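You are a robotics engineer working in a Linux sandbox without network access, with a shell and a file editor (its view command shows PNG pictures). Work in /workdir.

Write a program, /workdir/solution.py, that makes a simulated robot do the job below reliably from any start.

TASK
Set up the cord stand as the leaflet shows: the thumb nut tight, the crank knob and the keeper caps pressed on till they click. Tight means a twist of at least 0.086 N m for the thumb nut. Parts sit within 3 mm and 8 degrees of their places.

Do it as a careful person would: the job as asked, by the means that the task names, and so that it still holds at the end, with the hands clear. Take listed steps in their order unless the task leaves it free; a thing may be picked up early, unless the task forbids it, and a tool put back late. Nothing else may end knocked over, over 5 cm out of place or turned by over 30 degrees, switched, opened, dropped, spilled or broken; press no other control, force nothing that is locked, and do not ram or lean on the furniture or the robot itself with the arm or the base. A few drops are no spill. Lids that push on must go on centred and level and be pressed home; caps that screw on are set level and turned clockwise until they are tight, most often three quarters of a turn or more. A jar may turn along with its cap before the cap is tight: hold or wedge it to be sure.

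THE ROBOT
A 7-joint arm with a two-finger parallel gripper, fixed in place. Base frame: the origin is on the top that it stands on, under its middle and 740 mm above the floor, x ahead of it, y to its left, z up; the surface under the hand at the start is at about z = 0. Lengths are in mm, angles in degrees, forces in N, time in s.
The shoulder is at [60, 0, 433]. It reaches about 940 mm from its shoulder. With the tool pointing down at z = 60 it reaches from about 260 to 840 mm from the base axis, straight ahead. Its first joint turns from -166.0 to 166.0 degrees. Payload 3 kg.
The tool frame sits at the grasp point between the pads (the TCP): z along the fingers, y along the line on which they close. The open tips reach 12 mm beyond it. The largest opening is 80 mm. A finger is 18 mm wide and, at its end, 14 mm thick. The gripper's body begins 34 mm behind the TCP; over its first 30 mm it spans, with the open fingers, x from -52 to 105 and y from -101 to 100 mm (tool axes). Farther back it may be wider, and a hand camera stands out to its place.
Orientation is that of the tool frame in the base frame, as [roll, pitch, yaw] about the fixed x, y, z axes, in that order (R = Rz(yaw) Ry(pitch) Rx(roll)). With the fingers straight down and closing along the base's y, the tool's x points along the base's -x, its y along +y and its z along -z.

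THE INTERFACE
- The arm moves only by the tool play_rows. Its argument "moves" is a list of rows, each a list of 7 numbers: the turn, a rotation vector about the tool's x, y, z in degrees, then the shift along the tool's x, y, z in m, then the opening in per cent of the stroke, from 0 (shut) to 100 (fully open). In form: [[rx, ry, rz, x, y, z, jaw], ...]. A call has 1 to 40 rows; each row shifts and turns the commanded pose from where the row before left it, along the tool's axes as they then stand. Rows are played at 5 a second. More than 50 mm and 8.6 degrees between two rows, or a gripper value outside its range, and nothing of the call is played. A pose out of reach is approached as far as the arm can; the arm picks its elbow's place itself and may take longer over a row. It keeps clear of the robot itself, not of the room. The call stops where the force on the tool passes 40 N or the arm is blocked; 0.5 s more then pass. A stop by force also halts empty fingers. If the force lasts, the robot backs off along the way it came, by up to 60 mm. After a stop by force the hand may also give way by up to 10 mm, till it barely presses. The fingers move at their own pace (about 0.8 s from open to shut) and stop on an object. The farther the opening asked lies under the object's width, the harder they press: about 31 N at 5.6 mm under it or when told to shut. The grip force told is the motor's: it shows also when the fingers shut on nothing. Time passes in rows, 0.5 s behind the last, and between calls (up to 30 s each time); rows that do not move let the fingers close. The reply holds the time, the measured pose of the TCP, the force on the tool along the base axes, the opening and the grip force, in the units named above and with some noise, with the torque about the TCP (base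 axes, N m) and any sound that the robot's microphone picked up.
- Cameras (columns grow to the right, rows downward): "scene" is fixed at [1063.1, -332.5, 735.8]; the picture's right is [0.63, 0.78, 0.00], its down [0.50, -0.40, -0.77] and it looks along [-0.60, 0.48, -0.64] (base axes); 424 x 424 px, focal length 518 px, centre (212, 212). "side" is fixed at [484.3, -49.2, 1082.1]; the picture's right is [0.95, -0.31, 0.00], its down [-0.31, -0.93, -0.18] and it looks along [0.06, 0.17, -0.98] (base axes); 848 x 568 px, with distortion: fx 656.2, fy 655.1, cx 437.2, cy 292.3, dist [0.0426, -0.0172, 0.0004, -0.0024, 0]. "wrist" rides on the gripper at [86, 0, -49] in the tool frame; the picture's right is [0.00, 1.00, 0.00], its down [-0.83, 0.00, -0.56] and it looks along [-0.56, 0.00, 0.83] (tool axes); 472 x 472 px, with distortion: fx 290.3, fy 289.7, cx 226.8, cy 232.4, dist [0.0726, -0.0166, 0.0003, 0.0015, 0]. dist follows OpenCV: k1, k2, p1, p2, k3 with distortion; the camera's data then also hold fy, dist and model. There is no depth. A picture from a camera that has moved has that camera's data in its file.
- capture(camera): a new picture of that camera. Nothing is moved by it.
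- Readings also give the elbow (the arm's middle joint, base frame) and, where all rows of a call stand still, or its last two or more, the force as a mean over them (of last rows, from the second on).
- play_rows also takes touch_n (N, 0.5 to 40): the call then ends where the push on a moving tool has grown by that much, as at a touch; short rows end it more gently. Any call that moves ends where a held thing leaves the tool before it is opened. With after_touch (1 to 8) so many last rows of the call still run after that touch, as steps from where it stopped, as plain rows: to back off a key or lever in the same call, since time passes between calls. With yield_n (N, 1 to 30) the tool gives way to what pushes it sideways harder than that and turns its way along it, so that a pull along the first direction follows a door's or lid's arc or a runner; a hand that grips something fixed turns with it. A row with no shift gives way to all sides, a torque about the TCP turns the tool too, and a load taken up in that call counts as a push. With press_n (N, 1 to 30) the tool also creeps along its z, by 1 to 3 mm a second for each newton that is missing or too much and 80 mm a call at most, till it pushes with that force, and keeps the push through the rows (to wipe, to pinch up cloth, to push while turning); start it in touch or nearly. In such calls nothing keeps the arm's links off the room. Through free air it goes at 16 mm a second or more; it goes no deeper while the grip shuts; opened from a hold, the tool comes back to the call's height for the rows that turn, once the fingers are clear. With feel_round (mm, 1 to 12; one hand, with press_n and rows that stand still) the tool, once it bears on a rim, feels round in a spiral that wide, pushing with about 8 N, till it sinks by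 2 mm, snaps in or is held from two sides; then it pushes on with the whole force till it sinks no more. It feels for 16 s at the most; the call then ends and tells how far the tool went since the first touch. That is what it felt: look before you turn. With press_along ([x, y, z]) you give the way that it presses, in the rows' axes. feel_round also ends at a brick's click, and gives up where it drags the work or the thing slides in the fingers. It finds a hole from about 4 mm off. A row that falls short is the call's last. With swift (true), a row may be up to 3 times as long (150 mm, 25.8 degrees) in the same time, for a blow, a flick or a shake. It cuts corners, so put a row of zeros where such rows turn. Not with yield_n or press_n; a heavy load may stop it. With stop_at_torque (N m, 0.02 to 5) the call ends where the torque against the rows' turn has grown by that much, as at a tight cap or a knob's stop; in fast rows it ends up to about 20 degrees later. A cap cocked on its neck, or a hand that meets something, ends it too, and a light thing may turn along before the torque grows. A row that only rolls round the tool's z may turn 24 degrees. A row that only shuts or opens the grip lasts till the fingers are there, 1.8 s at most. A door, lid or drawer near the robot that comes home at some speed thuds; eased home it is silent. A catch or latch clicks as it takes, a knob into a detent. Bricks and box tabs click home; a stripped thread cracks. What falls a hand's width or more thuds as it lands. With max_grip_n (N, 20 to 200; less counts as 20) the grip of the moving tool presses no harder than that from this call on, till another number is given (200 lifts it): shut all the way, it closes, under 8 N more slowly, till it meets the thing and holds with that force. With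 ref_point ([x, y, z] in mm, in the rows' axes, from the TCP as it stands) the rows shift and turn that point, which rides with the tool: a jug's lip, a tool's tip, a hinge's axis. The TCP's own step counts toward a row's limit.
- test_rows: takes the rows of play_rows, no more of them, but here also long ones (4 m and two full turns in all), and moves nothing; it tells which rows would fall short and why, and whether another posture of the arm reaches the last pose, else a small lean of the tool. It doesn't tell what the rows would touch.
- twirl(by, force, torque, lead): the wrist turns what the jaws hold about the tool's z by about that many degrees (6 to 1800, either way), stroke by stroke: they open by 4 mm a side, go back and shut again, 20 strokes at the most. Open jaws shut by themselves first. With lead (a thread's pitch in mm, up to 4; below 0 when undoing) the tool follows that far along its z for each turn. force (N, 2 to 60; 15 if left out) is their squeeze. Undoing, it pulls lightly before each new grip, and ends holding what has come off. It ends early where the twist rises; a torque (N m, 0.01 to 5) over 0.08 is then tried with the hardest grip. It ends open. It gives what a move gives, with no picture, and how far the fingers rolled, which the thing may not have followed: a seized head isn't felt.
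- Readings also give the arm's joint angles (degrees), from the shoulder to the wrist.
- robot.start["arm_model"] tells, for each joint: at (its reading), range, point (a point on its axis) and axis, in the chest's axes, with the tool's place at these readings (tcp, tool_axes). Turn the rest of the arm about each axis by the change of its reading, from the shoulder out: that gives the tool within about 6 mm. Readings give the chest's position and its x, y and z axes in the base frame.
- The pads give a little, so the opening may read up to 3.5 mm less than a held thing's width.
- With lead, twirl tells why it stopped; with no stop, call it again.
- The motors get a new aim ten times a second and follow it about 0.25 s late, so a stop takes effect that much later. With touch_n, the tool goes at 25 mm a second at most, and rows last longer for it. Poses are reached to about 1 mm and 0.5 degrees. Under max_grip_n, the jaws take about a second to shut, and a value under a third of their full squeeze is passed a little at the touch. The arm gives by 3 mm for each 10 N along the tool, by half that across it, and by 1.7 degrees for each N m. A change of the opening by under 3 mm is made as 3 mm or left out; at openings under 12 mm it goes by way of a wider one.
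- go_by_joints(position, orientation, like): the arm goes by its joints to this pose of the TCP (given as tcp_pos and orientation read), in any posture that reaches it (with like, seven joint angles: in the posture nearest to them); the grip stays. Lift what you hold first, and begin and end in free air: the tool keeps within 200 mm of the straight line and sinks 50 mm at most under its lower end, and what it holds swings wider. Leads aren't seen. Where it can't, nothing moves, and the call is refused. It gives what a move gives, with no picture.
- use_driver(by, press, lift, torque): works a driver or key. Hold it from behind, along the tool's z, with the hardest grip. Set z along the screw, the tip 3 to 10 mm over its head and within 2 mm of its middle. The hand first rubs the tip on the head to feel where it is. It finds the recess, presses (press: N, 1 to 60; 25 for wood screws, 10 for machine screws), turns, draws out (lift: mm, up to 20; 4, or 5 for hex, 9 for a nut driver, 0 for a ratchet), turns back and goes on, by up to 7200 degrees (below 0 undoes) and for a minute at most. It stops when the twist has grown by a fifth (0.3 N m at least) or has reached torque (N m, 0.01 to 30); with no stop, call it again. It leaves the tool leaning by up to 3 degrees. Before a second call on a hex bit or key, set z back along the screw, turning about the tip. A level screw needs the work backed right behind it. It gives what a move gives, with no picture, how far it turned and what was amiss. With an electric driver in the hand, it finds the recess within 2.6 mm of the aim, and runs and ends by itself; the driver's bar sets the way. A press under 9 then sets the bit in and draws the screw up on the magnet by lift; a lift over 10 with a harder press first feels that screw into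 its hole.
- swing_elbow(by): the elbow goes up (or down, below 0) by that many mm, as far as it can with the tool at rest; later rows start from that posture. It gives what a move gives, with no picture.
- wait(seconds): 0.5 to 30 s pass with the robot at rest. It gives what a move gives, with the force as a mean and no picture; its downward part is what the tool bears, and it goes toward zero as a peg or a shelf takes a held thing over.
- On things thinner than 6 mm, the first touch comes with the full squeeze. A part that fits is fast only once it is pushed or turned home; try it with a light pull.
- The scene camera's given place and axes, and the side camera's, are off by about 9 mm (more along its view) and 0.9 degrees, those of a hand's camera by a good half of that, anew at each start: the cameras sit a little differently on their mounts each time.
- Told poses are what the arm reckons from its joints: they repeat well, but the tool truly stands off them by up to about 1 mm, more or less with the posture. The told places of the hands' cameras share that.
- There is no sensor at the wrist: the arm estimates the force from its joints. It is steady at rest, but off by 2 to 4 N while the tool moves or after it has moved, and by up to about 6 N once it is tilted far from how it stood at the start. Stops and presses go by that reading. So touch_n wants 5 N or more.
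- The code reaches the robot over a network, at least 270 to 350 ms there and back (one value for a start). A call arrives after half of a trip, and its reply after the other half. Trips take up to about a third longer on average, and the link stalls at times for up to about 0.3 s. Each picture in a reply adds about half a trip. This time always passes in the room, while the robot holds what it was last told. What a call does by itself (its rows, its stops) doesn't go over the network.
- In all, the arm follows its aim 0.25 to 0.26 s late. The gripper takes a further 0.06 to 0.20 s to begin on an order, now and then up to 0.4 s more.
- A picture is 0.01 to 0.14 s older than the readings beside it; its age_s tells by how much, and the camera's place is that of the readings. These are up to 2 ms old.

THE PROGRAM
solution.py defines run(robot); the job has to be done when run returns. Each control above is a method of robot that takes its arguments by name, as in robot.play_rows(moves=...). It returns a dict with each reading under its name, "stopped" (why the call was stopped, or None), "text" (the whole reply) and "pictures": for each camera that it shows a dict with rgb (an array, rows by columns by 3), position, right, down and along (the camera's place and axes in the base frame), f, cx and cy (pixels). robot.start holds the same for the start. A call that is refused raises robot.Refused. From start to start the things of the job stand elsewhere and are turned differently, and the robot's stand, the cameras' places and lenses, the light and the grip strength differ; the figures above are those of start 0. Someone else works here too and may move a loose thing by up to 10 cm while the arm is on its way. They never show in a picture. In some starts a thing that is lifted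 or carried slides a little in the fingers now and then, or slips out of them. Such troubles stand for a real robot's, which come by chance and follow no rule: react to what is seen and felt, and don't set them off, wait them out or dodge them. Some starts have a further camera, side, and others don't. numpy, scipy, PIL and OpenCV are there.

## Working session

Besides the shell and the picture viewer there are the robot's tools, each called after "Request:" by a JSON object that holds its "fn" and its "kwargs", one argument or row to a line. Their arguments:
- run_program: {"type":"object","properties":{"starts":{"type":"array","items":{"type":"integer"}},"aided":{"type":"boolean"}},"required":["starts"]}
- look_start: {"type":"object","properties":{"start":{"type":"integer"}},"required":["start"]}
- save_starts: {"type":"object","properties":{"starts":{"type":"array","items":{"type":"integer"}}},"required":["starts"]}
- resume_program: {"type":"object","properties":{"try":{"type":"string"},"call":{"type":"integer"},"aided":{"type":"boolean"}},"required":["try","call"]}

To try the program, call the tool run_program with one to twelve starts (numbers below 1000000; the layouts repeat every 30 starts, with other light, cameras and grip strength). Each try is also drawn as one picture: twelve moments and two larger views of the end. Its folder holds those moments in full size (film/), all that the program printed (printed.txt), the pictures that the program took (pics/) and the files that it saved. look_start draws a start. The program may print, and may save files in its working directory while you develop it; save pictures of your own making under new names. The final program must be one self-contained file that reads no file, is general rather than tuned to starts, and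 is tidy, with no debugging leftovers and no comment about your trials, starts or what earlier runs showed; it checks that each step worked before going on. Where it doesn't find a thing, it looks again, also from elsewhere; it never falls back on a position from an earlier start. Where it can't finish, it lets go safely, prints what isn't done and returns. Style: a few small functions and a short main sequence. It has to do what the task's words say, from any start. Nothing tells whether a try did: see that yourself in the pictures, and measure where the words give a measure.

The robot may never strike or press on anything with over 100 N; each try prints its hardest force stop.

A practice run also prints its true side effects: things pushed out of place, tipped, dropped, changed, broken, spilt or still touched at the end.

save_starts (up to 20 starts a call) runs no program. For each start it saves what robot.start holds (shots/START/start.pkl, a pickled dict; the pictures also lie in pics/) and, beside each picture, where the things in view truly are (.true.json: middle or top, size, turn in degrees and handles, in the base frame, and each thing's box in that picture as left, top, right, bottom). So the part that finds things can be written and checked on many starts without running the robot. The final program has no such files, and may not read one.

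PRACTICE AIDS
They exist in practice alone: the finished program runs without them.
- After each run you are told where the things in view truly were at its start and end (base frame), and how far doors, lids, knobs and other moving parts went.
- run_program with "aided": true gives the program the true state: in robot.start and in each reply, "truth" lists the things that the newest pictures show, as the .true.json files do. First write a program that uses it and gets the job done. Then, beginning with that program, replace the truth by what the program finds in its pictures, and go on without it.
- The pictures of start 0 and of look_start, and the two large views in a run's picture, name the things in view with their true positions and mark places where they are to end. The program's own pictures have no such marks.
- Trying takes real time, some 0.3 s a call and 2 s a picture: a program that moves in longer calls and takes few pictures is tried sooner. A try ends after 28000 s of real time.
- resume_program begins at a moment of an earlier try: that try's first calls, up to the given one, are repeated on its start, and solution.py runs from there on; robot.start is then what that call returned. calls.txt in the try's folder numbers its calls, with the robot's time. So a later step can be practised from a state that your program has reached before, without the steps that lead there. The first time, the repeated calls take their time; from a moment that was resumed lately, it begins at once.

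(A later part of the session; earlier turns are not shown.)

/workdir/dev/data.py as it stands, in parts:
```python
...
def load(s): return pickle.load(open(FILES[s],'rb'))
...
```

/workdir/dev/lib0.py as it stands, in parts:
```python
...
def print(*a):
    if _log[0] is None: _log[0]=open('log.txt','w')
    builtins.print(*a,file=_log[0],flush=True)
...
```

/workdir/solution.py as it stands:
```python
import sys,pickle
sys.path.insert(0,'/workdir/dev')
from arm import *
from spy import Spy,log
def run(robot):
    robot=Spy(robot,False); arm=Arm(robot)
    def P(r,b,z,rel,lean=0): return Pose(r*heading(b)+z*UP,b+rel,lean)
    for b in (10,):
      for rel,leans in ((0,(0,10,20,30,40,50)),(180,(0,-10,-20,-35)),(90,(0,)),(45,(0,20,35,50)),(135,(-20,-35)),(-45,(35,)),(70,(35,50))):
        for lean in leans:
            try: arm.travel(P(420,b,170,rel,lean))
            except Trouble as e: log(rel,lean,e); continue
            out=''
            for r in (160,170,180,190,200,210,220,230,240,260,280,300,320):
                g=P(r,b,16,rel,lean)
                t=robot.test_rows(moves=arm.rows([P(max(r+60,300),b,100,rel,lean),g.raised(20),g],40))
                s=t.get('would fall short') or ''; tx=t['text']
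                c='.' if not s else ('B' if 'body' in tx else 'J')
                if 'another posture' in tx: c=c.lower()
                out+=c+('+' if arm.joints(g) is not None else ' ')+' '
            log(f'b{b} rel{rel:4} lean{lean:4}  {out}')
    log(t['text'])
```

```bash
cd /workdir/dev; cat scene.py; cat mk.py; cat debug.py; cat lg.sh
```

```text
from vis import *

# ---------------------------------------------------------------- the work place

MAP_X, MAP_Y, MAP_STEP = 700, 500, 4


class Scene:
    """What is known of the table: the stand and all on it, the loose parts, other things in the way."""

    def __init__(self, robot):
        self.arm = Arm(robot)
        self.posts = [STUD, AXLE, ROLLER_PIN, *SPINDLES, *SOCKETS, *PEDESTALS, *EYE_HOLDERS, *DISC_RAILS]
        self.loose = [(-9, Part(kind, np.array([h.x, h.y, support(kind, h) + half_height(kind, tilt)]), UP))
                      for kind, holders, tilt in ((EYE, EYE_HOLDERS, 90), (DISC, DISC_RAILS, 0)) for h in holders]
        self.clutter = np.full((2 * MAP_Y // MAP_STEP, 2 * MAP_X // MAP_STEP), -99.0)
        self.balance = None
        self.random = np.random.default_rng(0)

    def room(self, points, target=None, loose=True):
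        """The least distance of the points from all that stands on the table, leaving out the target part."""
        posts = np.array(self.posts + [Post(*p.centre[:2], p.kind.radius + 2, p.centre[2] + max(p.kind.height / 2, 10))
                                       for _, p in self.loose if loose])
        if target:
            posts = posts[np.hypot(*(posts[:, :2] - target.centre[:2]).T) > target.kind.gap / 2 + 5]
        x, y, z = points[points[:, 2] < 125].T[:, :, None]
        gaps = np.maximum(np.hypot(x - posts[:, 0], y - posts[:, 1]) - posts[:, 2], z - posts[:, 3])
        return min(gaps.min(initial=99), (points[:, 2] - self.clutter_at(points)).min())

    def clutter_at(self, points):
        return sample(self.clutter, (points[:, :2] + [MAP_X, MAP_Y]) / MAP_STEP)

    def choose(self, options, opening=80, target=None):
        """Of the options (cost, pose, ...), the best once room and reach are counted."""
        hand, best, least = hand_points(opening), None, np.inf
        for cost, pose, *more in sorted(options, key=lambda option: option[0]):
            if cost + 1 >= least:
                break
            room = self.room(pose.p + hand @ pose.R.T, target)
            cost += 3 * max(12 - room, 0) + self.random.random() if room > 1.5 else np.inf
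            if cost < least:
                cost += self.arm.strain(pose)
            if cost < least:
                best, least = (pose, *more), cost
        if best is None:
            raise Trouble('the hand has no room or does not reach there')
        return best

    def look(self):
        view = self.arm.look()
        if self.balance is not None:
            self.note(view)
        return view

    def look_at(self, target, height, turn, lean=0, part=None):
        """Looks at the target from about that side (against its bearing), or from the next best one."""
        def option(swing, tip):
            pose = viewpoint(target, azimuth(target - self.arm.pivot) + turn + swing, tip, height)
            hidden = part and self.room(np.linspace(target, pose.p + pose.R @ CAMERA, 50), part) < part.kind.radius
            return abs(swing) / 4 + abs(tip - lean) / 3 + (30 if hidden else 0), pose
        pose, = self.choose([option(swing, tip) for swing in range(-180, 180, 20) for tip in range(-30, 51, 10)])
        self.arm.travel(pose)
        return self.look()

    def note(self, view):
        """Adds the loose parts that the view shows, keeping the surest sighting of each."""
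        view.masks = colour_masks(view, self.balance)
        for doubt, part in sightings(view):
            if self.room(np.linspace(part.centre, view.p, 120), loose=False) > 3:
                same = [s for s in self.loose if s[1].kind is part.kind and self.near(s[1], part.centre)]
                self.forget(part)
                self.loose.append(min(same + [(doubt, part)], key=lambda s: s[0]))

    @staticmethod
    def near(part, point):
        return np.hypot(*(part.centre - point)[:2]) < part.kind.radius + 10

    def forget(self, part):
        self.loose = [s for s in self.loose if s[1].kind is not part.kind or not self.near(s[1], part.centre)]

    def survey(self, turn=0):
        rows = [(100, (-300, -100, 100, 280)), (-60, (330, 110, -110, -330)), (-220, (-330, -110, 110, 330))]
        return [self.look_at(np.array([x, y, 0.0]), 200, turn) for y, xs in rows for x in xs]

    def map_clutter(self, views):
        """Large areas without table are things 60 mm high; behind the board they rise like the leaflet."""
        floor = grid(range(-MAP_X, MAP_X, MAP_STEP), range(-MAP_Y, MAP_Y, MAP_STEP), 0)
        seen = [v.shows(v.project(floor)) & (np.linalg.norm(floor - v.p, axis=2) < 750) for v in views]
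        green = sum(v.at(floor, np.float32(v.masks['green'])) * s for v, s in zip(views, seen)) / np.maximum(sum(seen), 1)
        things = morph(cv2.blur(np.maximum(green, floor_at(floor) > 0), (7, 7)) < 0.45, cv2.MORPH_OPEN, 23)
        depth = MAP_STEP * cv2.distanceTransform(np.uint8(things), cv2.DIST_L2, 5) * (floor[..., 1] > BOARD[1])
        self.clutter = np.where(things, np.maximum(60, depth * np.tan(np.radians(60))), -99.0)

    def find_stand(self):
        """Finds the stand in the scene picture, or else by looking round, and checks it from above."""
        arm = self.arm
        rough = find_board(View(arm.robot.start['pictures']['scene'], arm.calib))
        for x, y in [rough[1:3]] + [550 * heading(bearing)[:2] for bearing in (0, 35, -35, 70, -70)]:
            view = self.look_at(np.array([x, y, 20.0]), 300, 0, lean=10)
            match, x, y, yaw = find_board(view)
            calib, share = fit_stand([view], np.r_[x, y, 0, yaw, np.zeros(6)], (12, 8))
            if match > 0.15 and share > 0.5 and abs(lettering([view])) > 0.03:
                calib[3] += 180 * (lettering([view]) < 0)
                arm.set_calib(calib)
                return view
        raise Trouble('the stand was not found')

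    def explore(self):
        """Measures the stand and the camera's mount, and takes stock of the table."""
        views = [self.find_stand()]
        for turn, lean, height in (-80, 0, 170), (0, 20, 150), (90, 0, 150), (180, 0, 190):
            views.append(self.look_at(40 * UP, height, turn, lean))
        self.arm.set_calib(fit_stand(views, self.arm.calib, (20, 12, 8, 5, 3, 2))[0])
        views += self.survey()
        calib, share = fit_stand(views, self.arm.calib, (4, 2, 1.5))
        if share < 0.5:
            raise Trouble('the stand could not be measured')
        self.arm.set_calib(calib)
        self.balance = reference_colour(views)
        for view in views:
            view.masks = colour_masks(view, self.balance)
        self.map_clutter(views)
        for view in views:
            self.note(view)

    def inspect(self, guess):
        """Looks at a part from three sides; gives its pose and the views, or None if it is not there."""
        kind = guess.kind
        views = [self.look_at(guess.centre, 110 + guess.centre[2], turn, part=guess) for turn in (-75, 45, 165)]
        self.forget(guess)
        for cost, share, part, misfit in hypotheses(views, kind, guess.centre)[:1]:
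            if cost < 5:
                levels = [support(kind, p) for p in circle(part.centre, UP, kind.radius / 2, 8)]
                sunk = min(np.array(levels) + half_height(kind, part.tilt) - part.centre[2], key=abs)
                part = part._replace(centre=part.centre + UP * sunk * (abs(sunk) < 5))
                self.forget(part)
                self.loose.append((-10, part))
                return part, views

    def find(self, kind):
        """Goes through the places where such a part was seen; if it is at none, surveys the table anew."""
        for turn in None, 90, 180:
            if turn:
                self.survey(turn)
            for _ in range(6):
                guesses = [s for s in self.loose if s[1].kind is kind]
                found = guesses and self.inspect(min(guesses, key=lambda s: s[0])[1])
                if found:
                    return found
        raise Trouble(f'no {kind.name} was found')
"""python3 mk.py dev|final : builds /workdir/solution.py"""
import re,sys
src=''
for n in 'base arm vis scene act'.split():
    s=open(f'/workdir/dev/{n}.py').read()
    src+=re.sub(r'^from (base|arm|vis|scene) import \*\n','\n',s)
src=re.sub(r'\n{4,}','\n\n\n',src)
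if sys.argv[1]=='final': open('/workdir/solution.py','w').write(src)
else:
    open('/workdir/dev/whole.py','w').write(src)
    open('/workdir/solution.py','w').write("import sys\nsys.path.insert(0,'/workdir/dev')\nimport whole,debug\n_run=debug.install(whole)\ndef run(robot): _run(robot)\n")
"""development only: wraps the solution's functions with logging"""
import functools,time,traceback,pickle,numpy as np
from spy import Spy,log
def install(M,mods=()):
    S={}
    def loc(p): a=S['scene'].arm; return (np.array(p)-a.calib[:3])@a.turn
    def truth(kind,near):
        T=[t for t in (S['spy'].truth or []) if t['name'].split()[-1]==kind.name.split()[-1]]
        if not T: return 'no truth'
        t=min(T,key=lambda t:np.linalg.norm(loc(t['centre'])-near))
        return f"truth d={loc(t['centre'])-near} tilt {t.get('tilt')} yaw {M.wrap(t.get('yaw',0)-S['scene'].arm.calib[3]):.0f}"
    def fmt(x):
        if isinstance(x,M.Part): return f'{x.kind.name}@{x.centre} t{x.tilt:.0f} az{M.azimuth(x.axis):.0f}'
        if isinstance(x,M.Pose): return f'P({x.p} y{M.wrap(x.yaw):.0f} l{x.lean:.0f})'
        if isinstance(x,M.Step): return f'{x.kind.name} {x.seat}'
        if isinstance(x,M.Kind): return x.name
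        if isinstance(x,(M.Scene,M.Arm)): return ''
        if isinstance(x,M.View): return 'V'
        if isinstance(x,(list,tuple,range)): return '['+' '.join(fmt(y) for y in list(x)[:6])+']'
        if isinstance(x,(float,np.floating)): return f'{x:.2f}'
        return str(x)
    def wrap(owner,name,after=None,pre=True):
        f=getattr(owner,name,None)
        if f is None: return
        @functools.wraps(f)
        def g(*a,**k):
            if pre: log(f'> {name}',*map(fmt,a),f'[call {S["spy"].n}]')
            try: r=f(*a,**k)
            except M.Trouble as e: log(f'! {name} TROUBLE',e); raise
            if after: after(r,*a,**k)
            return r
        for o in (owner,)+(tuple(mods) if owner is M else ()):
            if hasattr(o,name): setattr(o,name,g)
    init=M.Scene.__init__
    def ini(self,robot): S['scene']=self; init(self,robot)
    M.Scene.__init__=ini
    def explored(r,sc):
        log('calib',np.round(sc.arm.calib,2).tolist()); log('loose',[f'{d:.1f} '+fmt(p) for d,p in sc.loose])
        import cv2; cv2.imwrite('clutter.png',np.uint8(np.clip(sc.clutter,0,255))[::-1])
    wrap(M.Scene,'explore',explored)
    def hyp(r,views,kind,near):
        log('  hyp',' | '.join(f'c{h[0]:.1f} q{h[1]:.2f} m{h[3]:.1f} t{h[2].tilt:.0f}' for h in r[:3]),fmt(r[0][2])+' '+truth(kind,r[0][2].centre) if r else '')
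        S.setdefault('hyp',[]).append((kind.name,near,[v.picture for v in views],S['spy'].truth))
    wrap(M,'hypotheses',hyp,False)
    wrap(M.Scene,'inspect'); wrap(M.Scene,'survey')
    wrap(M.Part,'cover',lambda r,p,v:log(f'  cover {r:.2f}',fmt(p),truth(p.kind,p.centre)),False)
    for n in 'mount take set_down insert tighten'.split(): wrap(M,n)
    wrap(M,'crank_angle',lambda r,v,w:log('  crank',r,truth(w.kind,w.centre)),False)
    def seat(r,sc,step):
        part,views=r; [part.cover(v) for v in views]
        S.setdefault('seat',[]).append((part.kind.name,part.centre,part.axis,[v.picture for v in views],S['spy'].truth))
    wrap(M,'seated',seat)
    look=M.Arm.look
    def lk(self):
        v=look(self)
        K=S.setdefault('known',{})
        for t in S['spy'].truth or []:
            n=t['name'].split()[-1]; c=np.array(t['centre'])
            if n in('spool','knob','cap','wheel','roller','spring','nut','eye','disc') and not any(np.linalg.norm(c-k)<2.5 for k in K.setdefault(n,[])):
                K[n].append(c); p=loc(c)
                if S['scene'].balance is not None and np.linalg.norm(p-self.measured().p)>32 and not(abs(p[0])<125 and abs(p[1])<60 and p[2]>40): log('  NEW',n,p,t.get('tilt'),f'[call {S["spy"].n}]')
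        if self.opening==0 and S['spy'].truth:
            m=self.measured(); T=[t for t in S['spy'].truth if np.linalg.norm(loc(t['centre'])-m.p)<32]
            log('  inhand',[(t['name'],(loc(t['centre'])-m.p)@m.R,t.get('tilt')) for t in T],'tcp err',m.p-self.pose.p)
        return v
    M.Arm.look=lk
    if hasattr(M,'check_held') and S.get('extra',True):
        ch=M.check_held
        def chk(arm,kind):
            S.setdefault('held',[]).append((kind.name,S['spy'].n,arm.look().picture,arm.measured(),S['spy'].truth,arm.reply['finger_gap'])); return ch(arm,kind)
        M.check_held=chk
    def run(robot):
        S['spy']=Spy(robot); t=time.process_time()
        try: M.run(S['spy'])
        except Exception: log(traceback.format_exc()); raise
        finally:
            log('cpu',time.process_time()-t)
            if S.get('scene') is not None: pickle.dump(dict(calib=S['scene'].arm.calib,balance=S['scene'].balance,hyp=S.get('hyp'),seat=S.get('seat'),held=[(a,b,c,tuple(d),e,f) for a,b,c,d,e,f in S.get('held',[])]),open('data.pkl','wb'))
    return run
#!/bin/bash
# compact view of a run's log
grep -v -E "^   #.*(go_by_joints 0  t.*\] $|play_rows [0-9]+  t=[0-9]+ .*[0-9]\] $|'touch_n': 12.*[0-9]\] $)" $1/log.txt | sed -E 's/ J \[[^]]*\]//; s/ t[0-9]+ az-?[0-9]+ truth/ truth/' | cut -c1-${2:-250}
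```

```bash
cd /workdir/dev; python3 mk.py final; cat spy.py; ls ../runs; ls ../runs/014_start0 | head -20; python3 truth.py | cut -c1-260
```

```text
"""development wrapper: logs calls, stores pictures"""
import pickle,builtins,numpy as np,time,traceback
np.set_printoptions(precision=1,suppress=True,linewidth=200)
_f=[None]
def log(*a):
    if _f[0] is None: _f[0]=open('log.txt','w')
    builtins.print(*a,file=_f[0],flush=True)
SKIP=('time','tcp_pos','orientation','force','ft_torque','finger_gap','gripper_force','joint angles','elbow','chest position','chest axes',"joints allow a turn about the tool's z of",'mean force')
class Spy:
    def __init__(s,robot,verbose=True):
        s._r=robot; s.start=robot.start; s.Refused=robot.Refused; s.n=0; s.last=robot.start; s.verbose=verbose; s.truth=robot.start.get('truth'); s.tests=0
    def __getattr__(s,name):
        f=getattr(s._r,name)
        def call(**kw):
            r=f(**kw); s.n+=1
            if 'truth' in r and r['truth']: s.truth=r['truth']
            if name=='test_rows':
                s.tests+=1
                if r.get('would fall short') and s.verbose: log('      test:',r['text'][:230].replace('\n',' | '))
            elif name!='capture':
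                s.last=r
                ex=[l.replace("the force on the tool changed by as much as was asked; the commanded pose now lies on the row's line, as far along as the tool got",'TOUCH')[:260] for l in r['text'].split('\n') if l.split(':')[0] not in SKIP]
                if s.verbose: log(f'   #{s.n}',name,len(kw.get('moves',[])),{k:v for k,v in kw.items() if k not in('moves','position','orientation','like')} or '',f"t={r['time']:.0f}",r['tcp_pos'],'F',r['force'],'gap',r['finger_gap'],'J',[round(j) for j in r['joint angles']],ex or '')
            return r
        return call
003_start2
004_start0
005_start0
006_start0
007_start0
008_start25
009_start25
010_start27
010_start7
011_start0
011_start10
011_start11
011_start12
011_start17
011_start18
011_start19
011_start23
011_start29
011_start3
011_start5
011_start9
012_start3
013_start25
014_start0
014_start1
014_start10
014_start2
014_start7
014_start9
015_start7
calls.txt
clutter.png
data.pkl
film
film.png
log.txt
pics
printed.txt
solution.py
== 0 o=[505. 235.] yaw=0.0 robot_in_stand=[-505. -235.]
   spool(-294,139,33|y-57 t14 r429) spool(-94,137,33|y13 t15 r554) base(0,0,51|y0 t0 r557) leaflet(-23,278,133|y2 t0 r704) knob(287,-52,17|y135 t90 r813) eye(-260,-15,33|y90 t0 r329) eye(-190,-15,33|y90 t0 r384) cap(-302,-114,17|y10 t0 r236) cap(-215,-178,8|y-
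== 1 o=[ 285. -455.] yaw=-90.0 robot_in_stand=[-455. -285.]
   spool(-284,117,37|y-172 t0 r437) spool(-207,95,37|y104 t0 r454) leaflet(-48,267,133|y1 t0 r686) knob(259,-108,17|y103 t90 r736) handle(-415,200,30|y0 t0 r487) eye(-260,-15,33|y90 t0 r333) eye(-190,-15,33|y90 t0 r378) cap(-240,-224,8|y38 t0 r223) cap(-298,-4
== 2 o=[516. 184.] yaw=-135.0 robot_in_stand=[ 495. -235.]
   spool(-273,99,37|y161 t0 r837) spool(-89,134,33|y-27 t16 r691) knob(247,-88,17|y123 t90 r288) eye(-260,-15,33|y90 t0 r786) eye(-190,-15,33|y90 t0 r720) cap(-297,-166,8|y150 t0 r795) cap(-239,-115,17|y66 t0 r744) cap(61,-115,17|y-178 t0 r450) wheel(201,95,21
== 3 o=[ 495. -285.] yaw=180.0 robot_in_stand=[ 495. -285.]
   spool(-249,81,37|y76 t0 r829) spool(16,130,35|y169 t21 r634) board(0,0,10|y0 t0 r571) knob(242,-83,17|y66 t90 r324) cap(-273,-157,8|y108 t0 r779) cap(-228,-202,8|y177 t0 r728) cap(-133,-114,17|y17 t0 r651) wheel(208,65,21|y0 t0 r453) roller(256,-173,7|y154 
== 4 o=[516. 184.] yaw=-135.0 robot_in_stand=[ 495. -235.]
   cloth(419,247,22|y135 tNone r487) spool(-227,65,37|y128 t0 r781) spool(24,115,37|y-92 t0 r586) leaflet(66,290,133|y2 t0 r677) knob(300,-88,17|y-36 t90 r244) cap(-282,-231,8|y-129 t0 r777) cap(-230,-241,8|y-138 t0 r725) cap(175,-143,8|y81 t0 r333) wheel(217,
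== 5 o=[ 445. -285.] yaw=180.0 robot_in_stand=[ 445. -285.]
   spool(-258,41,37|y-37 t0 r775) spool(-25,117,37|y8 t0 r618) knob(284,-14,17|y130 t90 r315) cap(-255,-158,8|y76 t0 r711) cap(-319,-98,8|y8 t0 r787) cap(-22,-180,8|y3 t0 r479) wheel(223,79,21|y131 t0 r426) roller(279,-141,12|y-2 t90 r220) spring(380,-92,8|y-5
== 6 o=[552. 149.] yaw=-135.0 robot_in_stand=[ 495. -285.]
   cloth(420,246,22|y135 tNone r536) spool(-292,97,37|y-130 t0 r875) spool(-183,42,37|y153 t0 r753) leaflet(10,246,133|y3 t0 r720) knob(256,-82,17|y-174 t90 r314) cap(-341,-81,8|y145 t0 r861) cap(-295,-38,17|y63 t0 r828) cap(-48,-135,8|y-12 t0 r563) wheel(221,
== 7 o=[516. 114.] yaw=-135.0 robot_in_stand=[ 445. -284.]
   spool(-266,46,37|y0 t0 r785) spool(-184,65,37|y0 t0 r720) knob(321,-100,8|y-41 t90 r222) cap(-382,-164,8|y-35 t0 r836) cap(-318,-82,8|y148 t0 r790) cap(73,-115,17|y19 t0 r409) wheel(208,66,21|y0 t0 r423) roller(297,-178,7|y118 t0 r182) spring(314,-40,5|y90 
== 8 o=[ 113. -516.] yaw=135.0 robot_in_stand=[ 445. -285.]
   spool(-276,113,37|y81 t0 r823) spool(49,118,37|y97 t0 r565) board(0,0,10|y0 t0 r528) knob(201,-177,8|y86 t90 r267) cap(-250,-223,8|y-67 t0 r698) cap(-271,-172,8|y-102 t0 r724) cap(-46,-182,8|y-96 t0 r501) wheel(204,118,21|y-96 t0 r469) roller(261,-160,7|y-8
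== 9 o=[375. -28.] yaw=-135.0 robot_in_stand=[ 245. -285.]
   spool(-290,38,37|y-17 t0 r625) spool(-120,116,37|y-81 t0 r543) leaflet(73,276,133|y-2 t0 r586) knob(332,-10,8|y-3 t90 r288) cap(-247,-207,8|y-22 t0 r498) cap(-291,-154,8|y66 t0 r552) cap(-185,-115,17|y168 t0 r462) wheel(208,65,21|y0 t0 r352) roller(345,-112
== 10 o=[516. 184.] yaw=-135.0 robot_in_stand=[ 495. -235.]
   cloth(419,247,22|y135 tNone r487) spool(-274,97,37|y171 t0 r837) spool(-65,136,33|y-18 t15 r672) leaflet(-0,270,133|y0 t0 r707) knob(272,-35,17|y48 t90 r299) cap(-265,-67,17|y-49 t0 r778) cap(-285,-164,8|y97 t0 r782) cap(-167,-159,8|y-19 t180 r666) wheel(21
== 11 o=[516. 114.] yaw=-135.0 robot_in_stand=[ 445. -284.]
   spool(-304,141,33|y-16 t13 r861) spool(-87,133,34|y-170 t18 r676) board(0,1,10|y0 t0 r528) knob(258,-171,8|y-98 t90 r219) cap(-261,-193,8|y104 t0 r712) cap(-212,-153,8|y49 t180 r671) cap(-21,-222,8|y-48 t0 r470) wheel(208,66,21|y0 t0 r423) roller(280,-115,1
== 12 o=[516. 184.] yaw=-135.0 robot_in_stand=[ 495. -235.]
   spool(-301,59,37|y75 t0 r849) spool(-217,145,32|y-178 t11 r807) leaflet(48,281,133|y1 t0 r683) knob(235,-172,8|y131 t90 r267) cap(-234,-135,8|y-23 t0 r735) cap(-304,-34,17|y-41 t0 r824) cap(-69,-141,10|y-174 t90 r571) wheel(206,83,21|y121 t0 r429) roller(38
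== 13 o=[ 523. -120.] yaw=-45.0 robot_in_stand=[-455. -285.]
   spool(-290,78,37|y23 t0 r398) spool(-194,61,37|y175 t0 r433) leaflet(-41,278,133|y2 t0 r699) knob(288,-43,17|y167 t90 r782) handle(-415,200,30|y0 t0 r487) cap(-263,-66,17|y53 t0 r292) cap(-318,-52,8|y-151 t0 r271) cap(-58,-160,8|y47 t0 r416) wheel(220,86,21
== 14 o=[516. 184.] yaw=-135.0 robot_in_stand=[ 495. -235.]
   cloth(419,247,22|y135 tNone r487) spool(-269,65,37|y0 t0 r820) spool(-98,131,34|y-172 t19 r697) leaflet(-29,276,133|y2 t0 r731) knob(258,-151,8|y-75 t90 r251) cap(-272,-282,8|y-139 t0 r768) cap(-212,15,17|y-21 t0 r750) cap(22,-197,8|y151 t0 r474) wheel(208,
== 15 o=[ 523. -191.] yaw=-45.0 robot_in_stand=[-505. -235.]
   spool(-256,38,37|y-1 t0 r369) spool(-184,65,37|y0 t0 r439) leaflet(-94,246,133|y3 t0 r633) knob(224,-152,8|y101 t90 r734) cap(-339,-96,8|y-50 t0 r217) cap(-295,-55,17|y42 t0 r277) cap(-180,-197,8|y162 t0 r328) wheel(208,65,21|y0 t0 r773) roller(319,-22,7|y1
== 16 o=[ 149. -481.] yaw=135.0 robot_in_stand=[ 445. -235.]
   spool(-276,48,37|y33 t0 r775) spool(-185,49,37|y38 t0 r691) board(-0,-0,10|y0 t0 r504) knob(319,-80,8|y27 t90 r200) cap(-227,-192,8|y-1 t0 r674) cap(-316,-195,8|y-106 t0 r763) cap(-96,-166,8|y36 t0 r546) wheel(208,102,21|y-82 t0 r412) roller(382,-55,7|y-18 
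== 17 o=[505. 235.] yaw=0.0 robot_in_stand=[-505. -235.]
   spool(-293,50,37|y-72 t0 r355) spool(-185,30,37|y-89 t0 r415) knob(242,-107,17|y-79 t90 r758) cap(-287,-134,8|y125 t0 r240) cap(-203,-186,8|y-3 t0 r306) cap(-91,-131,12|y-83 t31 r427) wheel(208,65,21|y0 t0 r774) roller(337,-152,7|y-31 t0 r846) spring(255,-1
== 18 o=[552. 149.] yaw=-135.0 robot_in_stand=[ 495. -285.]
   spool(-288,95,37|y-117 t0 r871) spool(-208,63,37|y-102 t0 r785) board(0,-1,10|y0 t0 r571) knob(272,-131,12|y-83 t118 r271) cap(-191,-133,8|y-132 t0 r703) cap(-345,-71,8|y-59 t0 r868) cap(76,-108,17|y-10 t0 r455) wheel(206,85,21|y-83 t0 r469) roller(394,-45,
== 19 o=[505. 235.] yaw=0.0 robot_in_stand=[-505. -235.]
   spool(-268,65,37|y0 t0 r382) spool(-196,60,37|y-94 t0 r427) leaflet(-48,289,133|y1 t0 r695) knob(220,-100,17|y38 t90 r737) cap(-347,-109,8|y-160 t0 r202) cap(-321,27,8|y101 t0 r320) cap(77,-174,8|y147 t0 r585) wheel(201,101,21|y-22 t0 r782) roller(358,-53,7
== 20 o=[516. 184.] yaw=-135.0 robot_in_stand=[ 495. -235.]
   spool(-321,73,33|y-90 t15 r871) spool(-185,87,37|y-34 t0 r752) board(-0,-0,10|y0 t0 r548) knob(210,-176,8|y-162 t90 r290) cap(-243,-236,8|y59 t0 r738) cap(-265,-169,8|y-32 t0 r763) cap(-91,-197,8|y39 t0 r587) wheel(208,65,21|y0 t0 r415) roller(334,-91,7|y14
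== 21 o=[516. 184.] yaw=-135.0 robot_in_stand=[ 495. -235.]
   spool(-297,46,37|y-144 t0 r840) spool(-71,116,37|y-4 t0 r666) board(-0,-0,10|y0 t0 r548) knob(284,-23,17|y140 t90 r299) cap(-282,-211,8|y11 t0 r777) cap(-379,-120,8|y-96 t0 r881) cap(157,-90,17|y-108 t0 r367) wheel(208,65,21|y0 t0 r415) roller(255,-168,7|y4
== 22 o=[552. 149.] yaw=-135.0 robot_in_stand=[ 495. -285.]
   spool(-282,110,37|y-49 t0 r872) spool(-185,107,37|y-119 t0 r785) board(0,-1,10|y0 t0 r571) knob(353,-42,8|y158 t90 r282) cap(-301,-76,17|y82 t0 r823) cap(-359,-72,8|y57 t0 r880) cap(-113,-178,8|y115 t0 r618) wheel(223,96,21|y-74 t0 r468) roller(229,-154,7|y
== 23 o=[ 285. -455.] yaw=-90.0 robot_in_stand=[-455. -285.]
   spool(-284,75,37|y-35 t0 r399) spool(-184,65,37|y0 t0 r443) board(0,0,10|y0 t0 r537) knob(206,-177,8|y-48 t90 r670) cap(-282,-183,8|y89 t0 r201) cap(-293,-54,17|y-28 t0 r282) cap(-30,-214,8|y-69 t0 r431) wheel(208,65,21|y0 t0 r750) roller(242,-129,12|y-99 t
== 24 o=[ 445. -285.] yaw=-180.0 robot_in_stand=[ 445. -285.]
   spool(-274,135,33|y84 t15 r833) spool(-181,41,37|y113 t0 r706) board(0,0,10|y0 t0 r528) knob(234,-60,17|y152 t90 r308) cap(-224,-162,8|y-62 t180 r680) cap(-304,-276,8|y111 t0 r749) cap(-187,-239,8|y-123 t0 r634) wheel(208,65,21|y0 t0 r423) roller(227,-119,1
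== 25 o=[ 495. -285.] yaw=180.0 robot_in_stand=[ 495. -285.]
   spool(-268,65,37|y0 t0 r839) spool(-175,60,37|y-99 t0 r754) board(0,0,10|y0 t0 r571) knob(242,-102,17|y54 t90 r312) cap(-304,-113,17|y-135 t0 r817) cap(-270,-236,8|y-51 t0 r767) cap(121,-171,8|y159 t0 r391) wheel(206,102,21|y-113 t0 r483) roller(367,-14,7|y
== 26 o=[481. 149.] yaw=-135.0 robot_in_stand=[ 445. -235.]
   spool(-299,97,37|y68 t0 r815) spool(-169,145,32|y93 t11 r722) board(0,1,10|y0 t0 r503) knob(346,-36,8|y147 t90 r223) cap(-269,-214,8|y-13 t0 r714) cap(-285,13,17|y-171 t0 r771) cap(-174,-166,8|y-101 t0 r623) wheel(208,66,21|y0 t0 r383) roller(254,-134,7|y15
== 27 o=[ 523. -191.] yaw=-45.0 robot_in_stand=[-505. -235.]
   spool(-285,100,37|y-67 t0 r400) spool(-41,142,32|y-80 t12 r598) leaflet(-81,276,133|y1 t0 r664) knob(337,-87,8|y9 t90 r855) cap(-212,-156,8|y173 t0 r304) cap(-323,-70,10|y84 t90 r245) cap(-84,-228,8|y-53 t0 r421) wheel(208,65,21|y0 t0 r773) roller(212,-183,
== 28 o=[516. 184.] yaw=-135.0 robot_in_stand=[ 495. -235.]
   spool(-292,118,37|y165 t0 r862) spool(-215,137,33|y-72 t15 r801) board(-0,-0,10|y0 t0 r548) knob(357,-74,8|y19 t90 r212) cap(-333,-149,8|y-118 t0 r832) cap(-257,-168,8|y-165 t0 r755) cap(-10,-188,8|y121 t0 r507) wheel(198,63,21|y-175 t0 r420) roller(290,-17
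== 29 o=[455. 285.] yaw=0.0 robot_in_stand=[-455. -285.]
   spool(-290,131,34|y-153 t18 r448) spool(-181,119,37|y123 t0 r488) leaflet(-30,281,133|y-1 t0 r708) knob(238,-181,8|y-74 t90 r701) cap(-260,-134,10|y4 t90 r247) cap(-226,-11,17|y90 t0 r357) cap(-130,-188,8|y-45 t0 r339) wheel(219,110,21|y-167 t0 r781) roller
```

Request:
{"fn": "run_program", "kwargs": {
  "starts": [1]
}}

```text
start 1: the program ran to its end; ended at 1541 s after 696 calls; force stops 0; side effects: none; picture: runs/016_start1/film.png
truly, at the start (base frame, mm): cord spool middle [402.0, -171.0, 37.0], turned 98.0 degrees; guide eye middle [270.0, -195.0, 33.0], turned 0.0 degrees; tension disc middle [265.0, -633.0, 19.0], turned -90.0 degrees; cord spool middle [380.0, -248.0, 37.0], turned 14.0 degrees; guide eye middle [270.0, -265.0, 33.0], turned 0.0 degrees; tension disc middle [265.0, -688.0, 19.0], turned -90.0 degrees; tension spring middle [147.0, -807.0, 8.0], turned 52.0 degrees; measuring wheel middle [350.0, -663.0, 21.0], turned -90.0 degrees; pinch roller middle [218.0, -692.0, 16.0], turned -75.0 degrees; thumb nut middle [104.0, -432.0, 7.0], turned 114.0 degrees; crank knob middle [177.0, -714.0, 17.0], turned 13.0 degrees; keeper cap middle [61.0, -215.0, 8.0], turned -52.0 degrees; keeper cap middle [281.0, -157.0, 17.0], turned -109.0 degrees; keeper cap middle [53.0, -466.0, 8.0], turned 77.0 degrees; cord stand leaflet middle [552.0, -407.0, 133.0], turned -89.0 degrees; green handle middle [485.0, -40.0, 30.0], turned -90.0 degrees
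truly, at the end (base frame, mm): cord spool middle [247.0, -357.0, 51.0], turned 143.0 degrees; guide eye middle [316.0, -415.0, 47.0], turned -90.0 degrees; tension disc middle [285.0, -457.0, 52.0], turned 150.0 degrees; cord spool middle [324.0, -357.0, 51.0], turned 59.0 degrees; guide eye middle [255.0, -415.0, 47.0], turned 90.0 degrees; tension disc middle [285.0, -457.0, 58.0], turned 150.0 degrees; tension spring middle [285.0, -457.0, 69.0], turned 54.0 degrees; measuring wheel middle [305.0, -535.0, 61.0], turned -88.0 degrees; pinch roller middle [251.0, -536.0, 56.0], turned -45.0 degrees; thumb nut middle [285.0, -457.0, 83.0], turned 65.0 degrees; crank knob middle [306.0, -563.0, 74.0], turned 90.0 degrees; keeper cap middle [61.0, -215.0, 8.0], turned -52.0 degrees; keeper cap middle [247.0, -357.0, 88.0], turned -107.0 degrees; keeper cap middle [323.0, -357.0, 88.0], turned 152.0 degrees; cord stand base middle [285.0, -455.0, 51.0], turned -90.0 degrees; cord stand parts board middle [285.0, -455.0, 10.0], turned -90.0 degrees
keeper cap the fingers met something
keeper cap the fingers met something
keeper cap the fingers met something
```

View /workdir/runs/016_start1/film.png

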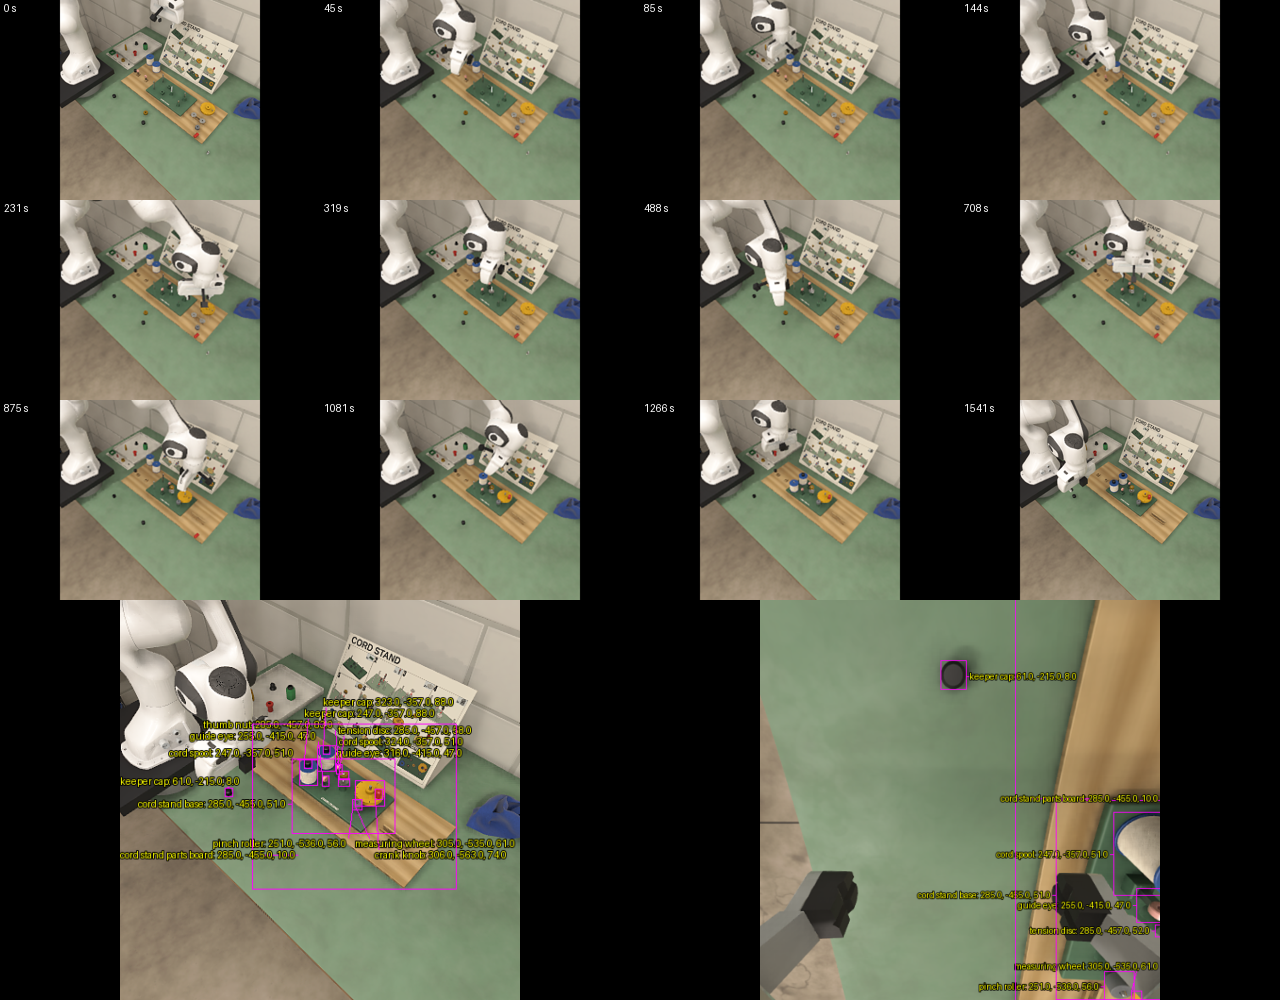

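```bash
cd /workdir/runs/016_start1; tail -45 calls.txt | cut -c1-220; ls pics | tail -8
```

```text
652 1435.4 s play_rows
653 1437.3 s play_rows
654 1438.5 s play_rows
655 1440.0 s play_rows
656 1445.0 s play_rows
657 1447.2 s go_by_joints
658 1448.7 s play_rows
659 1449.0 s capture
660 1451.5 s play_rows
661 1454.5 s go_by_joints
662 1456.1 s play_rows
663 1456.6 s capture
664 1459.2 s play_rows
665 1464.0 s go_by_joints
666 1465.5 s play_rows
667 1465.8 s capture
668 1477.0 s play_rows
669 1482.5 s go_by_joints
670 1484.5 s play_rows
671 1484.9 s capture
672 1486.5 s play_rows
673 1488.3 s play_rows
674 1489.4 s play_rows
675 1490.9 s play_rows
676 1495.9 s play_rows
677 1497.9 s go_by_joints
678 1499.4 s play_rows
679 1499.7 s capture
680 1502.0 s play_rows
681 1504.8 s go_by_joints
682 1506.5 s play_rows
683 1506.8 s capture
684 1509.6 s play_rows
685 1514.5 s go_by_joints
686 1515.9 s play_rows
687 1516.3 s capture
688 1524.5 s play_rows
689 1529.7 s go_by_joints
690 1531.8 s play_rows
691 1532.2 s capture
692 1533.8 s play_rows
693 1535.7 s play_rows
694 1537.0 s play_rows
695 1538.5 s play_rows
696 1540.7 s play_rows
742_wrist.json
742_wrist.png
746_wrist.json
746_wrist.png
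750_wrist.json
750_wrist.png
754_wrist.json
754_wrist.png
```

```bash
cd /workdir/dev; cat truth.py; cat > near.py <<'E'
import json,glob,pickle,numpy as np
for s in range(30):
    T={}
    for f in glob.glob(f'/workdir/shots/{s}/pics/*.true.json'):
        d=json.load(open(f)); d=d if isinstance(d,list) else d.get('things',d)
        for t in d:
            if 'centre' in t: T[(t['name'],tuple(t['centre']))]=t
    out=[]
    for t in T.values():
        c=np.array(t['centre']); v=c[:2]-[60,0]; r=np.hypot(*v); b=np.degrees(np.arctan2(v[1],v[0]))
        n=t['name'].split()[-1]
        if n in('spool','knob','cap','wheel','roller','spring','nut','eye','disc') and (r<240 or r>790):
            out.append(f"{n} d{r:.0f} b{b:.0f} t{t.get('tilt')}"+(f" rel{(t['yaw']-b)%180:.0f}" if t.get('tilt') else ''))
    print(s,'; '.join(out))
E
python3 near.py; python3 - <<'E'
import pickle
s=pickle.load(open('/workdir/shots/7/start.pkl','rb'))
m=s['arm_model']
for k,v in m.items(): print(k,v)
E
```

```text
import json,pickle,numpy as np
def things(s):
    T={}
    for c in ['scene','wrist','side']:
        try:
            for t in json.load(open(f'/workdir/shots/{s}/pics/000_{c}.true.json'))['things']:
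                T[(t['name'],tuple(t['centre']))]=t
        except FileNotFoundError: pass
    return list(T.values())
def frame(T):
    d=[t for t in T if t['name']=='tension disc']
    e=[t for t in T if t['name']=='guide eye']
    yaw=d[0]['yaw']; a=np.radians(yaw); R=np.array([[np.cos(a),-np.sin(a)],[np.sin(a),np.cos(a)]])
    dm=np.mean([t['centre'][:2] for t in d],0)
    o=dm-R@np.array([205.5,-20])
    return o,R,yaw
if __name__=='__main__':
  for s in range(30):
    T=things(s); o,R,yaw=frame(T)
    rb=R.T@(-o)
    print(f'== {s} o={o.round()} yaw={yaw} robot_in_stand={rb.round()}')
    out=[]
    for t in sorted(T,key=lambda t:t['name']):
        p=R.T@(np.array(t['centre'][:2])-o)
        if t['name'] in('tension disc','guide eye','cord stand base') and s>2: continue
        out.append(f"{t['name'].split()[-1]}({p[0]:.0f},{p[1]:.0f},{t['centre'][2]:.0f}|y{(t.get('yaw',0)-yaw+180)%360-180:.0f} t{t.get('tilt')} r{np.hypot(*t['centre'][:2]):.0f})")
    print('  ',' '.join(out))
0 cap d187 b40 t0; cap d237 b14 t0
1 spring d812 b-84 t0; cap d215 b-90 t0
2 spring d211 b27 t0; roller d177 b-11 t0; knob d230 b18 t90 rel150
3 spring d231 b-41 t0; roller d211 b-32 t0
4 roller d175 b-14 t0; knob d185 b11 t90 rel178
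5 spring d193 b-89 t0; roller d179 b-54 t90 rel52
6 spool d819 b21 t0; spring d207 b8 t0; cap d810 b33 t0
7 spring d221 b-21 t90 rel156; roller d124 b14 t0; knob d164 b-15 t90 rel19
8 spool d809 b-78 t0; roller d219 b-95 t0
9 disc d224 b-39 t0; disc d225 b-53 t0; roller d193 b-92 t0
10 spring d195 b-6 t0; roller d153 b43 t0; knob d240 b4 t90 rel89
11 spool d803 b17 t13 rel12; spring d226 b-46 t0; roller d176 b-1 t0; knob d162 b19 t90 rel108
12 spool d795 b27 t0; spring d227 b6 t0; roller d189 b-25 t0; knob d218 b40 t90 rel136
13 cap d232 b5 t0; cap d213 b19 t0
14 roller d159 b-18 t0; knob d199 b33 t90 rel117
15 roller d800 b-33 t0; cap d157 b-7 t0; cap d217 b-6 t0
16 roller d224 b-130 t0; knob d214 b-112 t90 rel94
17 cap d188 b33 t0
18 spool d814 b20 t0; roller d206 b-28 t0; knob d213 b13 t118 rel129; cap d817 b33 t0
19 roller d823 b13 t0; cap d160 b52 t0
20 spool d817 b26 t15 rel109; spring d213 b29 t0; roller d155 b4 t0
21 spring d220 b-7 t0; roller d199 b38 t0; knob d239 b-0 t90 rel5; cap d834 b40 t0
22 spool d815 b19 t0; spring d190 b0 t0; knob d225 b-18 t90 rel41; cap d830 b33 t0
23 cap d178 b-76 t0; cap d236 b-43 t0
24 spring d223 b-73 t0; roller d229 b-46 t0
25 
26 spring d205 b13 t0; roller d160 b24 t0; knob d167 b-25 t90 rel37
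27 spring d839 b-38 t0; knob d807 b-37 t90 rel1; cap d185 b-4 t90 rel43
28 spool d807 b22 t0; spring d214 b15 t0; roller d164 b38 t0; knob d152 b-6 t90 rel70
29 cap d203 b48 t90 rel136
at [57.71, -14.01, 2.12, 149.02, 0.71, 44.97, 59.26]
range [[-164.0, 164.0], [-99.0, 99.0], [-164.0, 164.0], [6.0, 174.0], [-164.0, 164.0], [-33.0, 179.0], [-209.0, 119.0]]
point [[60.0, 0.0, 0.0], [60.0, 0.0, 0.0], [19.1, -64.7, 306.6], [59.3, 4.6, 326.6], [227.0, 288.6, 113.3], [227.0, 288.6, 113.3], [272.0, 364.2, 6.3]]
axis [[0.0, 0.0, 1.0], [-0.8453, 0.5342, 0.0], [-0.1293, -0.2046, 0.9703], [-0.8639, 0.5035, -0.009], [0.3614, 0.6075, -0.7073], [-0.8596, 0.511, -0.0002], [0.0003, 0.0001, -1.0]]
slides [False, False, False, False, False, False, False]
tcp [272.0, 364.2, -93.7]
tool_axes [[-1.0, -0.0001, -0.0003], [-0.0001, 1.0, 0.0001], [0.0003, 0.0001, -1.0]]
```

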